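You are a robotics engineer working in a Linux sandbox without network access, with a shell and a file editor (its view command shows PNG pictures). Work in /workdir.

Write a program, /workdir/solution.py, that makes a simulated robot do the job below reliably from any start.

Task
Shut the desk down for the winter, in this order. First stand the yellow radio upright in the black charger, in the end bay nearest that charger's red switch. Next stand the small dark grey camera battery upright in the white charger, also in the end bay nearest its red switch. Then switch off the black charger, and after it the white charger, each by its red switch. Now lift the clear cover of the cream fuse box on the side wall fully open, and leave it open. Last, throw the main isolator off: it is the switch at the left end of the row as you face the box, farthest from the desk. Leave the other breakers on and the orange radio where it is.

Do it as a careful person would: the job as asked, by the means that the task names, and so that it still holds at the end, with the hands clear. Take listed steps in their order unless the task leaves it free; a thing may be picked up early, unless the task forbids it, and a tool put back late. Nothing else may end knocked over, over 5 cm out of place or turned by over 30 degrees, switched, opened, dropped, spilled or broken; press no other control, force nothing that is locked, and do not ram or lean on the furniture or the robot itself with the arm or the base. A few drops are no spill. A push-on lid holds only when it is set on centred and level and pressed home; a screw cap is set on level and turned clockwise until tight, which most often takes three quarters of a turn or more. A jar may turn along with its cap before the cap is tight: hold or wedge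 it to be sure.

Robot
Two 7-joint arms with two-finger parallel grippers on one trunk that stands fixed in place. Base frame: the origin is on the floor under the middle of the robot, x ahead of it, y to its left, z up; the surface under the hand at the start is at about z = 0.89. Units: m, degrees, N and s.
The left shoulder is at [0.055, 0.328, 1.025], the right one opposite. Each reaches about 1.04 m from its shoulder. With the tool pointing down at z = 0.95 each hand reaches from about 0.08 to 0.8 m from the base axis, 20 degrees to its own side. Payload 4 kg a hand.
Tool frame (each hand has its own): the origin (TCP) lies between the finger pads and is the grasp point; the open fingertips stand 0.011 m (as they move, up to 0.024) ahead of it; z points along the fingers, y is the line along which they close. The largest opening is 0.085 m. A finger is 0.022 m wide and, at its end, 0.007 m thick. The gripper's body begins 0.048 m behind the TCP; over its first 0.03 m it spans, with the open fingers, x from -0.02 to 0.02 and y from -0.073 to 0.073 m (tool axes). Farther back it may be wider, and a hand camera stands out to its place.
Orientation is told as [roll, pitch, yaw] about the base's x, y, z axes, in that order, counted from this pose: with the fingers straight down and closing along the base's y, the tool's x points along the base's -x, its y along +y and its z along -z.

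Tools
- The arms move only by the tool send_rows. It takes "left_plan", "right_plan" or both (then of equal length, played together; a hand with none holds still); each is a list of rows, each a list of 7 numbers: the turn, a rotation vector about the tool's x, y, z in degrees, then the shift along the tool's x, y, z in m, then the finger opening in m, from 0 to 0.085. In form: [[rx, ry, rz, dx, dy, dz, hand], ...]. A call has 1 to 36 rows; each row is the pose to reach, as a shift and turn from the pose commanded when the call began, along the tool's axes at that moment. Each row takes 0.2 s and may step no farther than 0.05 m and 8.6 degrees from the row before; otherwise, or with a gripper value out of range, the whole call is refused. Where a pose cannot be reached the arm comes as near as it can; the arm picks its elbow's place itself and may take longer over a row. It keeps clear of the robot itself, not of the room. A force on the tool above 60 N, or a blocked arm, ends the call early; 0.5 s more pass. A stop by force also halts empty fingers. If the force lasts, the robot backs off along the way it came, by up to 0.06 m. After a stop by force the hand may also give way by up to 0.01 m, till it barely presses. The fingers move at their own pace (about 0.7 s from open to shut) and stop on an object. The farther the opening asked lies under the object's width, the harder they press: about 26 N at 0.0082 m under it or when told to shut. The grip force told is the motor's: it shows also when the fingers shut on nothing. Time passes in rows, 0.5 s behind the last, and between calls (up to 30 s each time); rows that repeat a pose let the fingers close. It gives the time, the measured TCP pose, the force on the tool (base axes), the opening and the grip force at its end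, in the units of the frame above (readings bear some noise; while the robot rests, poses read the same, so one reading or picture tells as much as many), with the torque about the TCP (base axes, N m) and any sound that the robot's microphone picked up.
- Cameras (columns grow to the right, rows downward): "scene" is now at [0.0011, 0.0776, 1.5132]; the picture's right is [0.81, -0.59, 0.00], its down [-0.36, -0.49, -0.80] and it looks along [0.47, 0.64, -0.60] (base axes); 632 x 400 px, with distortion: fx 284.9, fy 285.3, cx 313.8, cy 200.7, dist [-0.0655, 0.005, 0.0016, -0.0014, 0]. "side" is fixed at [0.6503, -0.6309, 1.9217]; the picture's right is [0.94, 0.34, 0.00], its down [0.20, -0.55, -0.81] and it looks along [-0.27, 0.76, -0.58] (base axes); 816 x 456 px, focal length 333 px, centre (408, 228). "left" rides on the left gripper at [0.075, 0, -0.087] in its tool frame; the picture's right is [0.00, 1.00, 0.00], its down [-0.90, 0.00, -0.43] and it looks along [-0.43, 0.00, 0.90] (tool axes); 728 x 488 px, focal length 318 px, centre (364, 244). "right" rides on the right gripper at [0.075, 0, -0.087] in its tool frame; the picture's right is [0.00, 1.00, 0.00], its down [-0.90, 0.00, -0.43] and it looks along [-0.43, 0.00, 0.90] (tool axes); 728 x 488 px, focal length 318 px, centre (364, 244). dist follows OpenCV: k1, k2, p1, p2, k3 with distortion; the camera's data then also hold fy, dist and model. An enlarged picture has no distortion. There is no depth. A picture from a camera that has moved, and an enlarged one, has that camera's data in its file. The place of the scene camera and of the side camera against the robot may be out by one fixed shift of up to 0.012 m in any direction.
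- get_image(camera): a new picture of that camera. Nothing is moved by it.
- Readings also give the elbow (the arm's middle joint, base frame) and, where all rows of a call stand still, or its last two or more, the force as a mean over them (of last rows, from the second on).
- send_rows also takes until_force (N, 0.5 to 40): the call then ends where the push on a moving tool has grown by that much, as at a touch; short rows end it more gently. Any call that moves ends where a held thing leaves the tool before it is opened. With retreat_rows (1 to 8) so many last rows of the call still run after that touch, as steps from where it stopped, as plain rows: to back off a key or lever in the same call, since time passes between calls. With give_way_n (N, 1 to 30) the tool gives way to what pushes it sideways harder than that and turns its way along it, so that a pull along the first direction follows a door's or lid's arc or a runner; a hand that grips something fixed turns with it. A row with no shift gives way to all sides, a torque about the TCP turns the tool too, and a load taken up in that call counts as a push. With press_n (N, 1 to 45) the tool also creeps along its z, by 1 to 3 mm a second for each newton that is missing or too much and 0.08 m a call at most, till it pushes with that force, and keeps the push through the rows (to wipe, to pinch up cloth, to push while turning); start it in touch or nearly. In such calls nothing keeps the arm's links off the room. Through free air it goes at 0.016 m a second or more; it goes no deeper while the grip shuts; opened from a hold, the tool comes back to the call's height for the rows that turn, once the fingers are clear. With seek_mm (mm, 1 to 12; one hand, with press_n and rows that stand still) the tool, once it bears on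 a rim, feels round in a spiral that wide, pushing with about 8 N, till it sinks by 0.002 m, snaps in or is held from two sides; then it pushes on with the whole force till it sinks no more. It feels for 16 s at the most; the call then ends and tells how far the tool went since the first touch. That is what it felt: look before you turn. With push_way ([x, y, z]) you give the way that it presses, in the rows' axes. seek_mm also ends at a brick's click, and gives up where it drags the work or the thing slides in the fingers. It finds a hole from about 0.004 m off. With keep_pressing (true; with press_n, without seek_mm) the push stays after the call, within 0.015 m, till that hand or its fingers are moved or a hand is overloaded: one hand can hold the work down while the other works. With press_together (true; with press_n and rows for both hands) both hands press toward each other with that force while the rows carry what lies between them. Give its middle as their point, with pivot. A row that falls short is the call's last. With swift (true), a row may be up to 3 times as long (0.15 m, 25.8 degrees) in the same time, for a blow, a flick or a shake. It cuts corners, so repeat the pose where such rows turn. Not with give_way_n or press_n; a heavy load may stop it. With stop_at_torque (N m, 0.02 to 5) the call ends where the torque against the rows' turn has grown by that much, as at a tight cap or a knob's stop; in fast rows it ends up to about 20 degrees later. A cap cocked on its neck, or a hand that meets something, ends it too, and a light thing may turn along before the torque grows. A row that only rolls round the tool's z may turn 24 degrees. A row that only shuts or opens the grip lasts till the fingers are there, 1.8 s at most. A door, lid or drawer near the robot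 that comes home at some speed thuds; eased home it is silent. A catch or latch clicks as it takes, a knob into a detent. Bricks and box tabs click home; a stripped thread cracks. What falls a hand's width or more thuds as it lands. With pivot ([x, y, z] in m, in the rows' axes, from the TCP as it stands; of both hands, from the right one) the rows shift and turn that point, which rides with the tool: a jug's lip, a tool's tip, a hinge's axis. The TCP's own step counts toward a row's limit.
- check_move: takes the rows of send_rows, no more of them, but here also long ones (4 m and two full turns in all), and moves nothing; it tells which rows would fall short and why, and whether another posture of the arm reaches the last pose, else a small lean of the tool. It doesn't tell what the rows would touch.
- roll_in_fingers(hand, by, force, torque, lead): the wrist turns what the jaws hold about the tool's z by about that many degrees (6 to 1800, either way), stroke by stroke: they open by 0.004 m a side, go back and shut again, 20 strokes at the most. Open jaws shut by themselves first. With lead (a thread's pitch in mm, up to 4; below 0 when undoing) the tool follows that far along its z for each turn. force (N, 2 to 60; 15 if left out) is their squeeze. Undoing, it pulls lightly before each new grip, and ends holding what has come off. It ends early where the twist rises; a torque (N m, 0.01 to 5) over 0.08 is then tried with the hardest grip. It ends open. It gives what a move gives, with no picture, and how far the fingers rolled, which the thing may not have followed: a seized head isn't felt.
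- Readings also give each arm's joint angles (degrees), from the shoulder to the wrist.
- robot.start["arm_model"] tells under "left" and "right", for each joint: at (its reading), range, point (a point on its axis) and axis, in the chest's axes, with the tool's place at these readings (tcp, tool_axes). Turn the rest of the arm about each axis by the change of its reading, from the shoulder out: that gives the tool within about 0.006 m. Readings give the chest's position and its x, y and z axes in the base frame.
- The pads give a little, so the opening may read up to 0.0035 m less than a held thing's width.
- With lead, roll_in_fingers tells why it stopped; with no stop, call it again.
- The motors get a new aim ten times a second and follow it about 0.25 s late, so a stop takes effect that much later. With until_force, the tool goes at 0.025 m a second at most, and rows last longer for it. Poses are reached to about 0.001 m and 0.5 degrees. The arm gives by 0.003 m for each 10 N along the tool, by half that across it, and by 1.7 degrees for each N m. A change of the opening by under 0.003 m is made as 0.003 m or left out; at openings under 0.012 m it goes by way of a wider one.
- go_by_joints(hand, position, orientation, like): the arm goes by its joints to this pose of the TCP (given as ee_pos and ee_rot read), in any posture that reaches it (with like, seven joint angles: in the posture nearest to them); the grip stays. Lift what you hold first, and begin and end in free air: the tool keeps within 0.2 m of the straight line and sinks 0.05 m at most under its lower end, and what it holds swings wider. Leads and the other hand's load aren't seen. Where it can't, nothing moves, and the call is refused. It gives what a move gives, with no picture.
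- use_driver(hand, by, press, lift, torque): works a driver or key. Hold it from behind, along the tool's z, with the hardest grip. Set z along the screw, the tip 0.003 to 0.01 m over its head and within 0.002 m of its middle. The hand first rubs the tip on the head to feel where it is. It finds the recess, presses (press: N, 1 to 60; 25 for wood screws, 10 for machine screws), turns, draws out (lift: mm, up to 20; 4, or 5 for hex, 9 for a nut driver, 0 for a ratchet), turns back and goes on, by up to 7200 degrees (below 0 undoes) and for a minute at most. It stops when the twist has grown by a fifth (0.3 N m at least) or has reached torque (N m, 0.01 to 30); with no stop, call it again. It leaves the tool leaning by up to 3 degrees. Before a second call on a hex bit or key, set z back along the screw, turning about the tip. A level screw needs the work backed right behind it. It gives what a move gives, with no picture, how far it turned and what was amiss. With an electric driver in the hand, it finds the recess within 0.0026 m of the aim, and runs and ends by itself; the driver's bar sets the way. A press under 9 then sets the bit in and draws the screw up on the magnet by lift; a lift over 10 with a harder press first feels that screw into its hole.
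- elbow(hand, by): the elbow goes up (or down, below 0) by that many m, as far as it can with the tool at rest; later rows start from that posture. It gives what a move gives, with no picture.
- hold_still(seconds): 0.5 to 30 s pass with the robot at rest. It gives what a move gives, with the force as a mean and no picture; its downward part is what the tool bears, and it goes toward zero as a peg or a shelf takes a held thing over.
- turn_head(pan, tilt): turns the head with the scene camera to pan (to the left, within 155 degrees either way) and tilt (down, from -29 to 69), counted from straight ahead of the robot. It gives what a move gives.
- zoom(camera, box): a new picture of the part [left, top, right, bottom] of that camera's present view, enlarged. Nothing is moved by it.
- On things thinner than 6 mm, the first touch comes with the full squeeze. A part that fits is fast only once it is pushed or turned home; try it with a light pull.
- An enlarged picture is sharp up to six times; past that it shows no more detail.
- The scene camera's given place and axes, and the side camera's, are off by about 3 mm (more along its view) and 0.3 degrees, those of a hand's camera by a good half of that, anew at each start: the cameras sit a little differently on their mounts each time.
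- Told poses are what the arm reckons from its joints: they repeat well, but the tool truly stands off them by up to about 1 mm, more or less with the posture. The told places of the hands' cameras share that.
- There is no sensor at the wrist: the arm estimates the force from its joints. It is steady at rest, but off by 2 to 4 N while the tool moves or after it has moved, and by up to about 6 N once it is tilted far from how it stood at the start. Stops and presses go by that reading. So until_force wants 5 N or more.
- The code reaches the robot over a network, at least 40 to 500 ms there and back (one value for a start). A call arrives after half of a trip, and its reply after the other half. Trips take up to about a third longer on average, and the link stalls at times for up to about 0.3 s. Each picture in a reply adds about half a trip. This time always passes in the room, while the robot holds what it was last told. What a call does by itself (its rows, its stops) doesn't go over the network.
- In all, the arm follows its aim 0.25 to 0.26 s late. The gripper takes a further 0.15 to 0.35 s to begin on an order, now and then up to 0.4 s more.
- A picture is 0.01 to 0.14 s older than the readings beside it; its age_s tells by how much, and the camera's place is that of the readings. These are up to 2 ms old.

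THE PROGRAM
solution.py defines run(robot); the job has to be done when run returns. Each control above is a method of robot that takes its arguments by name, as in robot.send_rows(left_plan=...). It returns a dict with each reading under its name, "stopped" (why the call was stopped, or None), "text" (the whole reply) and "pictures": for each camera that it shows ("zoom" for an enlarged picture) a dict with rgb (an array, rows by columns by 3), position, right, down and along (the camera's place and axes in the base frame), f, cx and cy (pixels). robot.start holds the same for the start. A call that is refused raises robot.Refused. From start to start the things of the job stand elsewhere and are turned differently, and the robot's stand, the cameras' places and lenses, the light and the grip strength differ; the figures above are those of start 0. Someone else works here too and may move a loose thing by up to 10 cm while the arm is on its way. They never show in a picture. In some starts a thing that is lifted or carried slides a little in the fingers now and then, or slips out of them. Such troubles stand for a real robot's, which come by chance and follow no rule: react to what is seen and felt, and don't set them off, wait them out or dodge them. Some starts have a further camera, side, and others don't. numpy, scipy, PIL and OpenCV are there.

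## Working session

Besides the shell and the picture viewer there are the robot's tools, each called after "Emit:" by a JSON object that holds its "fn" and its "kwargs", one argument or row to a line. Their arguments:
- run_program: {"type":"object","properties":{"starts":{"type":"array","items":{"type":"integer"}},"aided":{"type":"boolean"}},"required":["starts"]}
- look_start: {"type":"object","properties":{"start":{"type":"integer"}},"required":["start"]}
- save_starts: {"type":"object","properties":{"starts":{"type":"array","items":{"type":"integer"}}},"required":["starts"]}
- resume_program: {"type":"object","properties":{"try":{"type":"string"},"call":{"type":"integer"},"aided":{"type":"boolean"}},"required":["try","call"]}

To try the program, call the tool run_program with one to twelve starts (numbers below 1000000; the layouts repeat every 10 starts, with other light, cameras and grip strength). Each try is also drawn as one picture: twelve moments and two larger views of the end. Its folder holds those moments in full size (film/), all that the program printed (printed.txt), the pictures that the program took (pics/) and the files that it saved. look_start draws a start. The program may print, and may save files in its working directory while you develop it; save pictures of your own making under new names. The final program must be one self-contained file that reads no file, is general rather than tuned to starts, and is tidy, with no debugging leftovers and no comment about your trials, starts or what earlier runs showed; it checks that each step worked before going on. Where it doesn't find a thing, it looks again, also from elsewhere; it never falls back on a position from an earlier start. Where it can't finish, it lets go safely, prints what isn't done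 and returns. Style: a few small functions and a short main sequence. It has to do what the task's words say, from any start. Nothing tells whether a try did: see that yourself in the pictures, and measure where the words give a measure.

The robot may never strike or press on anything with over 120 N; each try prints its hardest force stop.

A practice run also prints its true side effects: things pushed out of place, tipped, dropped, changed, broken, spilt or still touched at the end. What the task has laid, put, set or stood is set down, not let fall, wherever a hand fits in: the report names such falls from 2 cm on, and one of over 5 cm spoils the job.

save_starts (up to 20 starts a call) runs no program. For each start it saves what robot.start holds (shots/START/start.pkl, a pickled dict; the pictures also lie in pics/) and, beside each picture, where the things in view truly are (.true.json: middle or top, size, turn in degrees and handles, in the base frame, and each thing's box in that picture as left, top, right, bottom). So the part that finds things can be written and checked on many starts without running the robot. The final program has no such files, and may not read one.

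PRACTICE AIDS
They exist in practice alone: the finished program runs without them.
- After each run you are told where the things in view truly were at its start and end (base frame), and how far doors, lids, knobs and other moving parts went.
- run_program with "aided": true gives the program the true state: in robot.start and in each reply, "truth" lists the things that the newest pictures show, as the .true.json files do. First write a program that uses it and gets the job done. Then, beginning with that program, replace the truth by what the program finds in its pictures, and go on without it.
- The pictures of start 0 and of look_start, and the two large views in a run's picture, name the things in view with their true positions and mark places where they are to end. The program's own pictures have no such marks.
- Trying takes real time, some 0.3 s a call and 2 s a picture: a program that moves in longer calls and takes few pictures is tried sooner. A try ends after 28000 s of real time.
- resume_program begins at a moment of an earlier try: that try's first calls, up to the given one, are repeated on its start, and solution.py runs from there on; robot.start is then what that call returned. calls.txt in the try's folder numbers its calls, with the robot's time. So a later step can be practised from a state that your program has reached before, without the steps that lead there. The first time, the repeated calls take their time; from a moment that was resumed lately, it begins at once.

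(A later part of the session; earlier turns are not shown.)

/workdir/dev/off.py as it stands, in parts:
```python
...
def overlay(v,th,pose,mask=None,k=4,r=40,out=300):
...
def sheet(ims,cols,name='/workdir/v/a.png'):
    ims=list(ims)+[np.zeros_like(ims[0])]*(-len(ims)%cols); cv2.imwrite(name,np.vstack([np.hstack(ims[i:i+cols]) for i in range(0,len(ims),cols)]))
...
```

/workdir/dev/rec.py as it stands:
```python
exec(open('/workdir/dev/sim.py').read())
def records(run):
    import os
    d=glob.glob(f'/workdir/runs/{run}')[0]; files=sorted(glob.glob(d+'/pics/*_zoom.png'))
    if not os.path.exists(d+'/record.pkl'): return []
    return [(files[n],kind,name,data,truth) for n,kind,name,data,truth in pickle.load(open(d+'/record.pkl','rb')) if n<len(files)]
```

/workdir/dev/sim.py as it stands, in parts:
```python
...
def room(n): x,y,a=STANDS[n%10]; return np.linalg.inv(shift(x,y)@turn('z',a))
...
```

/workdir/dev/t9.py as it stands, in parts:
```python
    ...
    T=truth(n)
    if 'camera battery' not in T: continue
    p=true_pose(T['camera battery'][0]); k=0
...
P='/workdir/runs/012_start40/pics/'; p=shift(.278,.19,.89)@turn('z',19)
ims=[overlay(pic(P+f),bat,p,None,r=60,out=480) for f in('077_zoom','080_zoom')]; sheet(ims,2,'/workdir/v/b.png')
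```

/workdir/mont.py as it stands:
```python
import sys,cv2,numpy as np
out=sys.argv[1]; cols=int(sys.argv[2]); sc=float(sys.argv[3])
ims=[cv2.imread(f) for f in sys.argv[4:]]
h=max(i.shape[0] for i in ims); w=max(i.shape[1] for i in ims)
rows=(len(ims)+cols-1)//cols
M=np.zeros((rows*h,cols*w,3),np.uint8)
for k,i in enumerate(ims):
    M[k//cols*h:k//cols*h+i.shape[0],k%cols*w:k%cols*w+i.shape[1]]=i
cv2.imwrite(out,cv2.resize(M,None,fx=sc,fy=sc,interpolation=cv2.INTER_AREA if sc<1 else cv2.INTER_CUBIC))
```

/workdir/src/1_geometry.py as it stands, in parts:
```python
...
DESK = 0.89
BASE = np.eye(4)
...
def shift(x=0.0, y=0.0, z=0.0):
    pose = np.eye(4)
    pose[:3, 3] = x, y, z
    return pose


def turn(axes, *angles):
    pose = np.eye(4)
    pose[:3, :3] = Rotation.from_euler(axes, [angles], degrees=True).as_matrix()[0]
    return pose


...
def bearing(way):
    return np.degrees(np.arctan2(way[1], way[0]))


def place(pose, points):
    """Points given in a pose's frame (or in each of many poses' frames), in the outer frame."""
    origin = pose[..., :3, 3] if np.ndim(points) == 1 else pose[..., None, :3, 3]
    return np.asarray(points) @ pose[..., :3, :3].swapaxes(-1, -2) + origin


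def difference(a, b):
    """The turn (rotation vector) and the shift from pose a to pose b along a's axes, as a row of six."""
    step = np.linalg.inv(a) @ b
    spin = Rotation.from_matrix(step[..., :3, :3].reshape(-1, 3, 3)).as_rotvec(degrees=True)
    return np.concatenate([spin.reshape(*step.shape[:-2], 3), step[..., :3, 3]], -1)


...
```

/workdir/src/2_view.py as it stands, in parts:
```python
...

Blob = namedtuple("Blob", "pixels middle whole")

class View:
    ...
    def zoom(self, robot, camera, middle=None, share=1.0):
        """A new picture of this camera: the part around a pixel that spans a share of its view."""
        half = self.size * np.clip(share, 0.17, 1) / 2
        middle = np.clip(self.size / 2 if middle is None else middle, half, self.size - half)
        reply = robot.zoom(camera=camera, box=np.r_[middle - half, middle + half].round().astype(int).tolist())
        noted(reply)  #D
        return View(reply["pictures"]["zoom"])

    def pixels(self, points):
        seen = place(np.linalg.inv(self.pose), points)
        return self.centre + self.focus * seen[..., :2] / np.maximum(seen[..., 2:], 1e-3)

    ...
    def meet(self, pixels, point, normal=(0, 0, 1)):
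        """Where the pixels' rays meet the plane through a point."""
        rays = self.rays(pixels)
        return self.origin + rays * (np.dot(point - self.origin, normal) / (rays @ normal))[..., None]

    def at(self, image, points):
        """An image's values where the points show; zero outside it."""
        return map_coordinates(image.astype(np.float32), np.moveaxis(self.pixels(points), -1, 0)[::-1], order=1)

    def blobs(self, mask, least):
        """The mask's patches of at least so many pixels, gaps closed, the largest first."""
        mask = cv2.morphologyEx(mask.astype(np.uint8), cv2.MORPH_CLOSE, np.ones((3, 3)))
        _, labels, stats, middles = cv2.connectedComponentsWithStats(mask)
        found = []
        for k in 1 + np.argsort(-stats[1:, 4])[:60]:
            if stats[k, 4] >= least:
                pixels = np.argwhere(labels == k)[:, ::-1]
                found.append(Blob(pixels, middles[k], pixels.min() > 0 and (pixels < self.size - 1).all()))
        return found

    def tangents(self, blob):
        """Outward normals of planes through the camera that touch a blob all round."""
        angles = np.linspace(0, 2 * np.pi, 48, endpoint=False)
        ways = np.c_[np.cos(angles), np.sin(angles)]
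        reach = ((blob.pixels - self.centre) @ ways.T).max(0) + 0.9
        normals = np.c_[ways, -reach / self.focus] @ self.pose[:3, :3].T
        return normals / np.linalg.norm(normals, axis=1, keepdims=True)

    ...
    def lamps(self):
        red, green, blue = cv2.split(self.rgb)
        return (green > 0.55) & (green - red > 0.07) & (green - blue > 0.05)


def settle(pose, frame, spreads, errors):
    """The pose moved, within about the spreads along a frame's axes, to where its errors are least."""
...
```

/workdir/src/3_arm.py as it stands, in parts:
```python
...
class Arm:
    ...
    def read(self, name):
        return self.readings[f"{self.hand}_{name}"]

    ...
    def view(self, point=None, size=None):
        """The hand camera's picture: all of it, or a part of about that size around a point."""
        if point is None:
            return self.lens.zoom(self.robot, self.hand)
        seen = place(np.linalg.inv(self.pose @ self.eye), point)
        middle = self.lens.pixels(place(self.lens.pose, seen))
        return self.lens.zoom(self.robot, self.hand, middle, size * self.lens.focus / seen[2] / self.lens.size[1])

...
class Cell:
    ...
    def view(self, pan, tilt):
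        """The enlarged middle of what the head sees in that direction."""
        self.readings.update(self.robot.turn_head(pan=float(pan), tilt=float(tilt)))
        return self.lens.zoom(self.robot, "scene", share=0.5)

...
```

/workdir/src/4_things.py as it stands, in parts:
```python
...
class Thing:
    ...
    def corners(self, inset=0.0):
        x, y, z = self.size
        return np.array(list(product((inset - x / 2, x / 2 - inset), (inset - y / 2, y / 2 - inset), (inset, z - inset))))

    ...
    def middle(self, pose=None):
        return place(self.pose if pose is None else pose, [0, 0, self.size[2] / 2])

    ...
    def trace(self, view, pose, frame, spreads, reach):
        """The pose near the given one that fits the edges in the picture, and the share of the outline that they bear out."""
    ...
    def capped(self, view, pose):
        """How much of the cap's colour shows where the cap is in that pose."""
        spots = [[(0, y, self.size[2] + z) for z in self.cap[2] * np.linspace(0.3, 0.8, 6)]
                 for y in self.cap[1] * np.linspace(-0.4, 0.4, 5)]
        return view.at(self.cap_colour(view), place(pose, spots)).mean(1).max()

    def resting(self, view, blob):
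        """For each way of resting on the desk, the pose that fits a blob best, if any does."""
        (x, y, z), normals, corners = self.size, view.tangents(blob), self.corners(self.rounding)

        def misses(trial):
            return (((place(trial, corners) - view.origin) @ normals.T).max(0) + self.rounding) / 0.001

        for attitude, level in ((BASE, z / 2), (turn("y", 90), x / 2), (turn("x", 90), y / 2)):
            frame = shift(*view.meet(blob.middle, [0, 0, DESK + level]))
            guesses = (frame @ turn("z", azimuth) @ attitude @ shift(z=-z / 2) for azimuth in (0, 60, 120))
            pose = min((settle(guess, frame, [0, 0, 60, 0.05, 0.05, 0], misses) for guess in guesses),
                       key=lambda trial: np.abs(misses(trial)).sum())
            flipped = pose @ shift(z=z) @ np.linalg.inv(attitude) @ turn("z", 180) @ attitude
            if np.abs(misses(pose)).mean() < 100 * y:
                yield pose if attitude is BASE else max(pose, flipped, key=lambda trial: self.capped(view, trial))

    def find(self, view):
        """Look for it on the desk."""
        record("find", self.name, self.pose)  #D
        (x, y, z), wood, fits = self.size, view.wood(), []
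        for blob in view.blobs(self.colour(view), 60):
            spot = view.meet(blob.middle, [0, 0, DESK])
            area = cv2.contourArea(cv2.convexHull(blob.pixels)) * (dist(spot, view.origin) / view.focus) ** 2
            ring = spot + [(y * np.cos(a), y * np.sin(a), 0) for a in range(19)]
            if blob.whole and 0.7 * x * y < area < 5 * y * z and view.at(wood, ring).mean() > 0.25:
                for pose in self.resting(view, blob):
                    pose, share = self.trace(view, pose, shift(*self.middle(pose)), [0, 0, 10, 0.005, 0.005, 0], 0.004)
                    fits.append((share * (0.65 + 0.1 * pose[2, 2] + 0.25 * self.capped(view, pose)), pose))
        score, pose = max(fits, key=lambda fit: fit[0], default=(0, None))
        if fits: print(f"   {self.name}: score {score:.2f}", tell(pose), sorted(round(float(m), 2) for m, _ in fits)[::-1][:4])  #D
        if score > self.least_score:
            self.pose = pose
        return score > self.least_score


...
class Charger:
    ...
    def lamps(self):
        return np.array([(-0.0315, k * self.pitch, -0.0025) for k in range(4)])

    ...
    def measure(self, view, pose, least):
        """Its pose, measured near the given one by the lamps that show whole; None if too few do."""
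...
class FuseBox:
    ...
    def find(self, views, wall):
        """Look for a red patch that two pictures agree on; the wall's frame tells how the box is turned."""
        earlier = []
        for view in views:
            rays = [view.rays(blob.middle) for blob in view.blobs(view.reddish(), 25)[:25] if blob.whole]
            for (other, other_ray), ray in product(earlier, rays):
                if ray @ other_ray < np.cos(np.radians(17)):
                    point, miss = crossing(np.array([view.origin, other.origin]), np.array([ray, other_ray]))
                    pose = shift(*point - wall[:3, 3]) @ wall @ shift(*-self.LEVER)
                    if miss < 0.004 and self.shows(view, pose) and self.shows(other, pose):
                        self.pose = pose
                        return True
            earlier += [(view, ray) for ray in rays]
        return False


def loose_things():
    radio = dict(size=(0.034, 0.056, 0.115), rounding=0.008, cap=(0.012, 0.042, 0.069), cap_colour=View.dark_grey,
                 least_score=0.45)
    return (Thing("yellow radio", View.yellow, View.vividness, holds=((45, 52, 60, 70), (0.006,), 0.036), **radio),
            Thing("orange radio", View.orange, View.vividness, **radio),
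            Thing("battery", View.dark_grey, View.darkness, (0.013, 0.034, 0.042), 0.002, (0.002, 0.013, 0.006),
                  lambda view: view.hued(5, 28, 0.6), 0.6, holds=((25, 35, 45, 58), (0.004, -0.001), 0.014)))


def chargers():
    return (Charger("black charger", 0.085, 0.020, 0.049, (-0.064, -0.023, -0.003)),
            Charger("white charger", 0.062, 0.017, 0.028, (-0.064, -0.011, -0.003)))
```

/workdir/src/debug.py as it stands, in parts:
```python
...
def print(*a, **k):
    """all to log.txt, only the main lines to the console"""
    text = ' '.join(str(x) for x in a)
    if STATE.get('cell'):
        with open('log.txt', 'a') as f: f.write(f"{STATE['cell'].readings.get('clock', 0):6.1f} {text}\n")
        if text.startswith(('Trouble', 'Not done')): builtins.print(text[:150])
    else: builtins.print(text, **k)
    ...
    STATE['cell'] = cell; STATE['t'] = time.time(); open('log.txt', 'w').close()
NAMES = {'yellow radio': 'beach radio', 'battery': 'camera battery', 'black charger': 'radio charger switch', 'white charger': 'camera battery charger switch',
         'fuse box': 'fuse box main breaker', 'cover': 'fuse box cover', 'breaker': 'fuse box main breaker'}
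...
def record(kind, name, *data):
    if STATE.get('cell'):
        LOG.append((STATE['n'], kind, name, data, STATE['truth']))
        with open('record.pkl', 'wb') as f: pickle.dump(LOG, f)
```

View /workdir/v/a.png

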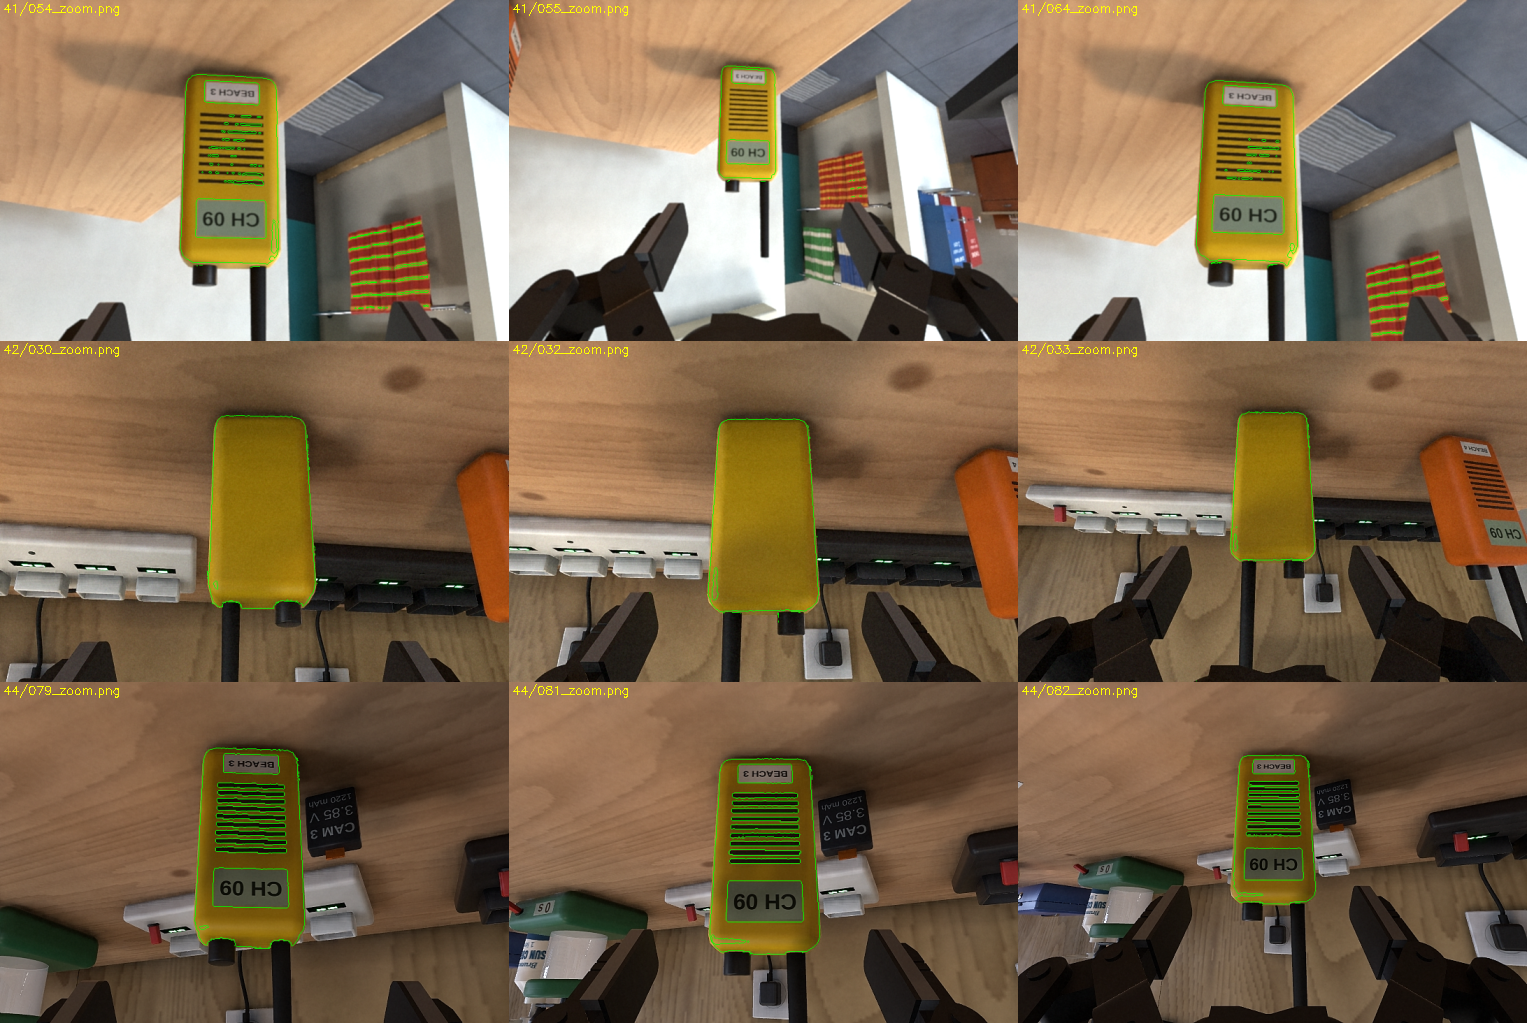

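```bash
cd /workdir; python3 - <<'EOF'
p='/workdir/src/4_things.py'; s=open(p).read()
i=s.index('    def resting(self'); j=s.index('        score, pose = max(fits')
s=s[:i]+'''    def resting(self, view, blob):
        """For each way of resting on the desk, the pose that fits a blob best, if any does."""
        (x, y, z), normals, corners = self.size, view.tangents(blob), self.corners(self.rounding)

        def misses(trial):
            return (((place(trial, corners) - view.origin) @ normals.T).max(0) + self.rounding) / 0.001

        for attitude, level in ((BASE, z / 2), (turn("y", 90), x / 2), (turn("x", 90), y / 2)):
            frame = shift(*view.meet(blob.middle, [0, 0, DESK + level]))
            guesses = [frame @ turn("z", azimuth) @ attitude @ shift(z=-z / 2) for azimuth in (0, 60, 120)]
            if min(np.abs(misses(guess)).mean() for guess in guesses) < 250 * y:
                fits = [settle(guess, frame, [0, 0, 60, 0.05, 0.05, 0], misses) for guess in guesses]
                pose = min(fits, key=lambda trial: np.abs(misses(trial)).sum())
                flipped = pose @ shift(z=z) @ np.linalg.inv(attitude) @ turn("z", 180) @ attitude
                yield pose if attitude is BASE else max(pose, flipped, key=lambda trial: self.capped(view, trial))

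    def find(self, view):
        """Look for it on the desk."""
        record("find", self.name, self.pose)  #D
        wood, fits = view.wood(), []
        for pose in (pose for blob in view.blobs(self.colour(view), 60) for pose in self.resting(view, blob)):
            ring = [(*self.middle(pose)[:2] + 0.07 * np.array([np.cos(a), np.sin(a)]), DESK) for a in range(19)]
            if view.at(wood, np.array(ring)).mean() > 0.25:
                pose, share = self.trace(view, pose, shift(*self.middle(pose)), [0, 0, 10, 0.005, 0.005, 0], 0.004)
                fits.append((share * (0.65 + 0.1 * pose[2, 2] + 0.25 * self.capped(view, pose)), pose))
'''+s[j:]
open(p,'w').write(s)
p='/workdir/src/2_view.py'; s=open(p).read()
s=s.replace('''        """The mask's patches of at least so many pixels, gaps closed, the largest first."""''','''        """The mask's patches that show whole and have at least so many pixels, the largest first."""''')
s=s.replace('''                found.append(Blob(pixels, middles[k], pixels.min() > 0 and (pixels < self.size - 1).all()))
''','''                if pixels.min() > 0 and (pixels < self.size - 1).all():
                    found.append(Blob(pixels, middles[k]))
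''').replace('"pixels middle whole"','"pixels middle"')
open(p,'w').write(s)
EOF
sed -i 's/\[:25\] if blob.whole\]/[:25]]/' src/4_things.py
cat > dev/re.py <<'EOF'
exec(open('/workdir/dev/rec.py').read())
# replay all finds: prints misses (thing in view by truth) and errors
def rows(run):
    th={t.name:t for t in loose_things()}; seen=set()
    for f,kind,name,data,truth in records(run):
        if kind!='find' or (f,name) in seen: continue
        seen.add((f,name)); v=pic(f); t=th[name]; t.pose=data[0]; buf=io.StringIO()
        with contextlib.redirect_stdout(buf): ok=t.find(v)
        sc=float(buf.getvalue().split('score ')[1].split()[0]) if 'score' in buf.getvalue() else 0
        n=int(f.split('start')[1].split('/')[0]); O=place(room(n),[.478,.52,.982])
        c=[u for u in truth if u['name']==('camera battery' if name=='battery' else 'beach radio') and (name=='battery' or (dist(u['centre'],O)<.02)==(name=='orange radio'))]
        px=v.pixels(np.array(c[0]['centre'])) if c else None
        inside=c and (px>25).all() and (px<v.size-25).all()
        tag=f.split('/')[3][:3]+'_'+str(n)+'/'+f.split('/')[-1][:3]
        hand=v.origin[2]<1.4
        if ok and c:
            e=(place(t.pose,[0,0,.021 if name=='battery' else .092])-c[0]['centre'])*1000; y=(bearing(t.pose[:3,1])-c[0]['yaw']+90)%180-90
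            yield tag,name,'ok' if np.linalg.norm(e)<25 and abs(y)<15 and (t.pose[2,2]>.9)==(c[0].get('tilt',0)<20) else 'WRONG',hand,sc,e,y
        elif ok: yield tag,name,'FALSE',hand,sc,None,None
        elif inside: yield tag,name,'miss',hand,sc,None,None
        else: yield tag,name,'none',hand,sc,None,None
if __name__=='__main__':
    A=[r for run in sys.argv[1:] for d in sorted(glob.glob('/workdir/runs/'+run)) for r in rows(d.split('/')[-1])]
    for name in('yellow radio','orange radio','battery'):
        for hand in(False,True):
            B=[r for r in A if r[1]==name and r[3]==hand]; ok=[r for r in B if r[2]=='ok']
            if ok: print(name,'hand' if hand else 'head',len(ok),'ok; min score',np.sort([r[4] for r in ok])[:3],'max none',max([r[4] for r in B if r[2]=='none']+[0]),'err rms',np.sqrt(np.mean([r[5]**2 for r in ok],0)).round(1),'yaw max',np.abs([r[6] for r in ok]).max().round(1))
            bad=[f'{r[0]} {r[2]} {r[4]}' for r in B if r[2] not in('ok','none')]
            if bad: print('    ',name,'hand' if hand else 'head','; '.join(bad[:14]),len(bad))
EOF
time python3 dev/re.py '013*'; grep lamps runs/013_start41/log.txt | cut -c1-100|head; python3 mont.py v/a.png 4 0.52 $(ls runs/013_start44/pics/*zoom.png | sed -n '13,16p') $(ls runs/013_start41/pics/*zoom.png | sed -n '1,16p')
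```

```text
  32.4    black charger: 3 lamps, err 0.6 [0.9891 -0.3379 0.9143] yaw 44.8 tilt 0.0
  32.4    black charger: 3 lamps, err 0.6 [0.9288 -0.3979 0.9143] yaw 44.8 tilt 0.0
  79.9    white charger: 3 lamps, err 0.9 [0.7311 -0.5194 0.9169] yaw -134.7 tilt 0.0
  79.9    white charger: 4 lamps, err 1.0 [0.7746 -0.4754 0.9174] yaw -134.9 tilt 0.0
  79.9    white charger: 3 lamps, err 0.4 [0.7335 -0.6077 0.9158] yaw 44.8 tilt 0.0
  79.9    white charger: 4 lamps, err 1.0 [0.6878 -0.6516 0.9175] yaw 45.1 tilt 0.0Traceback (most recent call last):
  File "/workdir/dev/re.py", line 1, in <module>
    exec(open('/workdir/dev/rec.py').read())
  File "<string>", line 1, in <module>
  File "<string>", line 1, in <module>
  File "<string>", line 1, in <module>
    import re
  File "/workdir/dev/re.py", line 1, in <module>
    exec(open('/workdir/dev/rec.py').read())
  File "<string>", line 1, in <module>
  File "<string>", line 1, in <module>
  File "<string>", line 1, in <module>
    magic_check = re.compile('([*?[])')
AttributeError: module 're' has no attribute 'compile' (consider renaming '/workdir/dev/re.py' since it has the same name as the standard library module named 're' and prevents importing that standard library module)

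real	0m0.066s
user	0m0.056s
sys	0m0.008s
```

View /workdir/v/a.png

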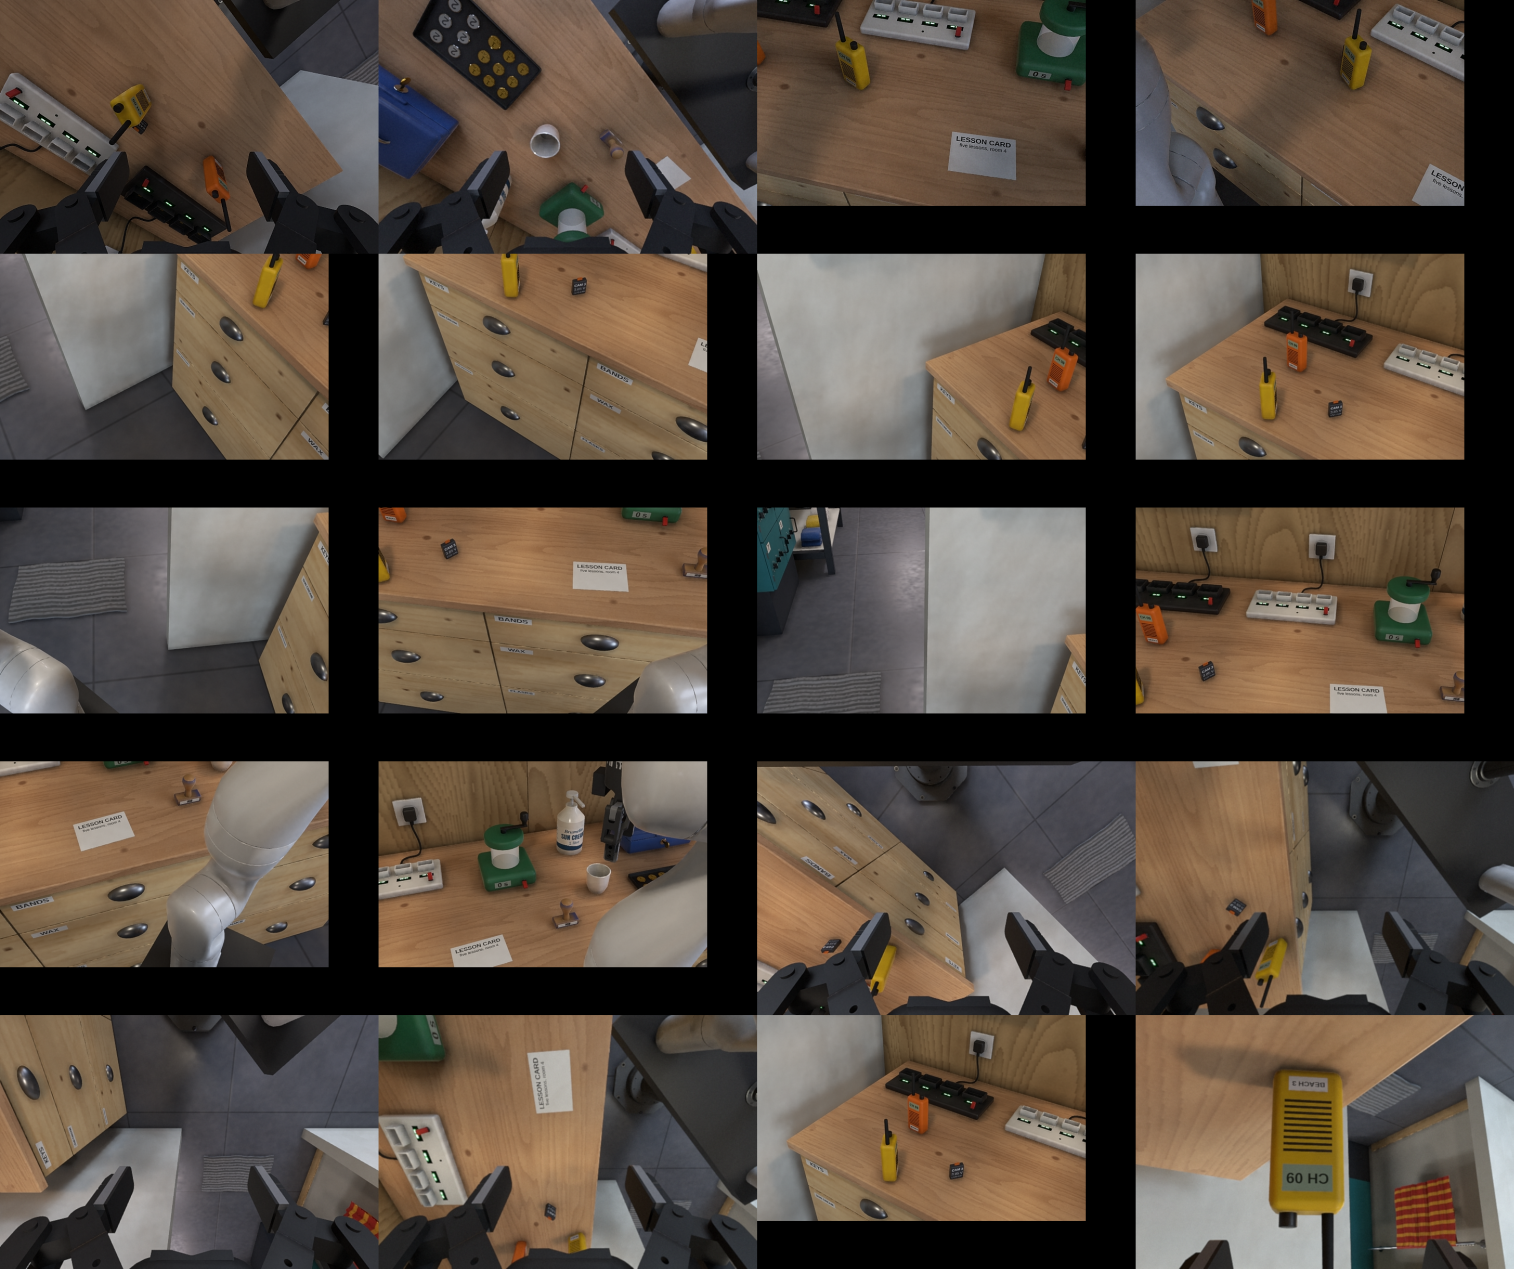

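```bash
cd /workdir; mv dev/re.py dev/replay.py; rm -rf dev/__pycache__; time python3 dev/replay.py '013*'; python3 - <<'EOF'
exec(open('/workdir/dev/rec.py').read())
ims=[]; black,white=chargers()
def crop(v,ch,P,k):
    c=v.pixels(place(P,ch.lamps()[k])); r=int(.022*v.focus/dist(v.origin,P[:3,3]))
    im=(v.rgb[:,:,::-1]*255).astype(np.uint8); a=cv2.resize(cv2.getRectSubPix(im,(2*r,r),tuple(map(float,c.round()))),(260,130),interpolation=cv2.INTER_NEAREST)
    m=cv2.resize(cv2.getRectSubPix(v.lamps().astype(np.uint8)*255,(2*r,r),tuple(map(float,c.round()))),(260,130),interpolation=cv2.INTER_NEAREST)
    cv2.drawContours(a,cv2.findContours((m>127).astype(np.uint8),cv2.RETR_LIST,cv2.CHAIN_APPROX_NONE)[0],-1,(0,0,255),1); return a
fs=sorted(glob.glob('/workdir/runs/013_start41/pics/*zoom.png'))
for f,ch,P in((fs[7],white,room(1)@shift(.69,.08,.915)),(fs[3],black,room(1)@shift(.68,.45,.915)),(fs[15-2],white,None),('/workdir/runs/012_start40/pics/055_zoom.png',black,shift(.698,.443,.915)),('/workdir/runs/012_start40/pics/087_left.png',white,shift(.698,.077,.915))):
    if P is None: continue
    v=pic(f); ims+=[crop(v,ch,P,k) for k in range(4)]
sheet(ims,4)
EOF
```

```text
yellow radio head 18 ok; min score [0.67 0.68 0.69] max none 0 err rms [9.  3.1 0. ] yaw max 6.2
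yellow radio hand 40 ok; min score [0.68 0.71 0.71] max none 0 err rms [2.3 0.9 0. ] yaw max 1.9
     orange radio head 013_41/014 FALSE 0.81; 013_41/049 FALSE 0.74; 013_41/061 FALSE 0.79; 013_41/070 FALSE 0.79; 013_41/079 FALSE 0.77; 013_41/087 FALSE 0.76; 013_42/025 FALSE 0.81; 013_42/027 FALSE 0.79; 013_42/039 FALSE 0.84; 013_42/051 FALSE 0.81; 013_42/063 FALSE 0.79; 013_42/075 FALSE 0.77; 013_44/024 FALSE 0.93; 013_44/049 FALSE 0.93 18
battery head 12 ok; min score [0.89 0.89 0.89] max none 0.56 err rms [11.4  3.7  0. ] yaw max 2.8
     battery head 013_44/010 miss 0.18; 013_44/012 miss 0.59; 013_44/019 WRONG 0.61; 013_44/024 WRONG 0.61; 013_44/045 miss 0.17; 013_44/047 WRONG 0.67; 013_44/049 WRONG 0.6; 013_44/054 WRONG 0.63; 013_44/088 miss 0.2; 013_44/091 WRONG 0.62; 013_44/093 WRONG 0.61; 013_44/097 miss 0.59; 013_44/133 miss 0.22; 013_44/135 WRONG 0.66 24
     battery hand 013_44/031 miss 0.48; 013_44/034 miss 0.28; 013_44/037 WRONG 0.68; 013_44/069 WRONG 0.68; 013_44/071 miss 0.45; 013_44/074 miss 0.41; 013_44/111 WRONG 0.68; 013_44/113 miss 0.42; 013_44/117 miss 0.31; 013_44/154 WRONG 0.67; 013_44/157 miss 0.31; 013_44/159 miss 0.43; 013_44/194 WRONG 0.68; 013_44/196 miss 0.34 18
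real	1m25.606s
user	1m29.645s
sys	0m0.436s
```

View /workdir/v/a.png

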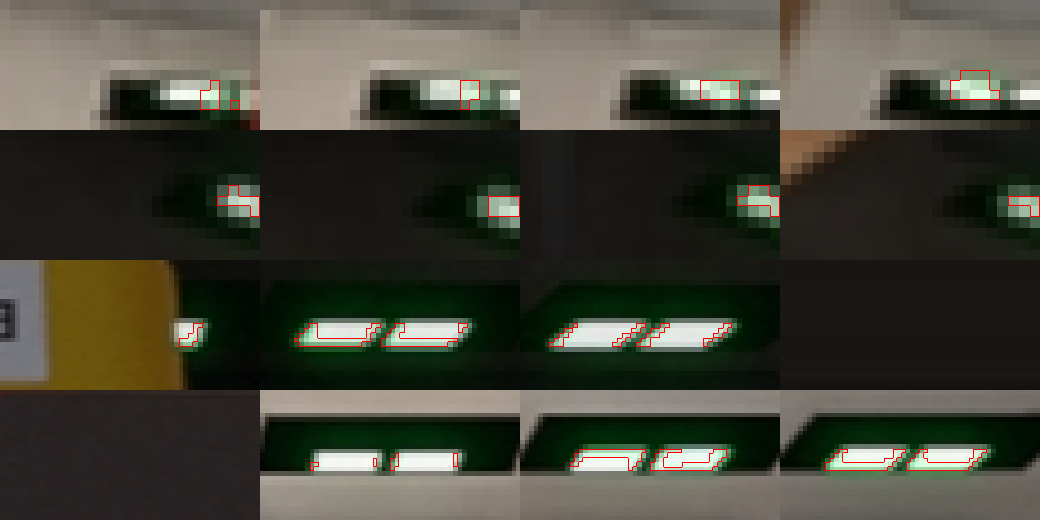

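```bash
cd /workdir; python3 - <<'EOF'
p='/workdir/src/2_view.py'; s=open(p).read()
s=s.replace('''        red, green, blue = cv2.split(self.rgb)
        return (green > 0.55) & (green - red > 0.07) & (green - blue > 0.05)
''','''        """The bright cores within a green glow."""
        red, green, blue = cv2.split(self.rgb)
        excess, around = green - np.maximum(red, blue), np.ones((9, 9))
        glow = cv2.dilate(cv2.GaussianBlur(excess, (0, 0), 1), around) > 0.04
        return glow & (excess > -0.015) & (green > np.maximum(0.55, 0.8 * cv2.dilate(green, around)))
''')
open(p,'w').write(s)
EOF
python3 - <<'EOF'
exec(open('/workdir/dev/rec.py').read())
ims=[]; black,white=chargers()
def crop(v,ch,P,k):
    c=v.pixels(place(P,ch.lamps()[k])); r=int(.022*v.focus/dist(v.origin,P[:3,3]))
    im=(v.rgb[:,:,::-1]*255).astype(np.uint8); a=cv2.resize(cv2.getRectSubPix(im,(2*r,r),tuple(map(float,c.round()+.5))),(200,100),interpolation=cv2.INTER_NEAREST)
    m=cv2.resize(cv2.getRectSubPix(v.lamps().astype(np.uint8)*255,(2*r,r),tuple(map(float,c.round()+.5))),(200,100),interpolation=cv2.INTER_NEAREST)
    cv2.drawContours(a,cv2.findContours((m>127).astype(np.uint8),cv2.RETR_LIST,cv2.CHAIN_APPROX_NONE)[0],-1,(0,0,255),1); return a
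for f in sorted(glob.glob('/workdir/runs/011*/pics/*zoom.png')+glob.glob('/workdir/runs/013_start41/pics/0[012]*zoom.png')):
    v=pic(f); n=int(f.split('start')[1][:2])
    for ch,y in((black,.443),(white,.077)):
        P=room(n)@shift(.698,y,.915); px=v.pixels(place(P,ch.lamps()))
        with contextlib.redirect_stdout(io.StringIO()): ok=ch.find(v)
        inside=(px>12).all() and (px<v.size-12).all()
        if ok or inside: print(n,ch.name[0],'MISS' if not ok else f'{dist(ch.pose[:3,3],P[:3,3])*1000:.0f},{difference(P,ch.pose)[2]:.1f}',end=' | ')
        if ok and ch is white: ims.append(crop(v,ch,ch.pose,1))
for f,ch,P in(('/workdir/runs/012_start40/pics/055_zoom.png',black,shift(.698,.443,.915)),('/workdir/runs/012_start40/pics/087_left.png',white,shift(.698,.077,.915))):
    v=pic(f); ims+=[crop(v,ch,P,k) for k in range(4)]; ch.measure(v,P,2)
sheet(ims,8)
ims=[]; bat=loose_things()[2]
for k in('019','024','047','054','037','069','031','012'):
    v=pic(f'/workdir/runs/013_start44/pics/{k}_zoom.png'); bat.least_score=.4; bat.find(v); ims.append(overlay(v,bat,bat.pose,bat.colour(v),r=50,out=200))
sheet(ims,8,'/workdir/v/b.png')
a=cv2.imread('/workdir/v/a.png'); b=cv2.imread('/workdir/v/b.png'); cv2.imwrite('/workdir/v/a.png',np.vstack([a,b]))
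EOF
```

```text
30 b 9,-0.3 | 30 w 8,-0.2 | 30 b 7,-0.4 | 30 w 6,-0.5 | 31 b 17,-0.1 | 31 w 15,-0.3 | 31 w 17,1.0 | 32 w MISS | 32 b 6,-0.1 | 33 b 9,0.1 | 33 w 12,0.2 | 33 b 7,0.0 | 33 w MISS | 34 b 9,0.1 | 34 w 9,0.9 | 34 b 7,0.1 | 35 b 1,-0.4 | 35 w MISS | 35 b 4,-0.4 | 35 w MISS | 36 b 4,0.1 | 36 b 4,-0.3 | 36 w 5,-0.0 | 37 b 11,0.5 | 37 w 8,0.1 | 37 w MISS | 38 w 4,-0.3 | 38 b 8,0.0 | 38 w 10,-0.4 | 38 w 11,-0.7 | 38 w 5,-0.5 | 39 b 2,-0.2 | 39 w 5,-0.4 | 41 b 20,-0.4 | 41 w 18,-0.1 |    black charger: 2 lamps, err 0.1 [0.6989 0.4426 0.9157] yaw 89.9 tilt 0.0
   white charger: 3 lamps, err 0.9 [0.6984 0.0764 0.9156] yaw 90.0 tilt 0.0
   battery: score 0.61 [0.6033 0.3335 0.8900] yaw -154.1 tilt 0.0 [0.61, 0.54, 0.46, 0.4]
   battery: score 0.61 [0.5930 0.3266 0.8900] yaw -158.3 tilt 0.0 [0.61, 0.5, 0.22, 0.18]
   battery: score 0.67 [0.6040 0.3338 0.8900] yaw -154.2 tilt 0.0 [0.67, 0.54, 0.43, 0.39]
   battery: score 0.63 [0.5875 0.3363 0.8900] yaw 33.1 tilt 0.0 [0.63, 0.59, 0.35, 0.21]
   battery: score 0.68 [0.5532 0.2763 0.8900] yaw -177.4 tilt 0.0 [0.68, 0.59, 0.44, 0.3]
   battery: score 0.68 [0.5538 0.2767 0.8900] yaw -177.3 tilt 0.0 [0.68, 0.6, 0.24, 0.21]
   battery: score 0.48 [0.5249 0.2959 0.8900] yaw -122.0 tilt 0.0 [0.48, 0.37, 0.3, 0.28]
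   battery: score 0.59 [0.5736 0.3283 0.9070] yaw -149.9 tilt 90.0 [0.59, 0.59, 0.22, 0.22]
```

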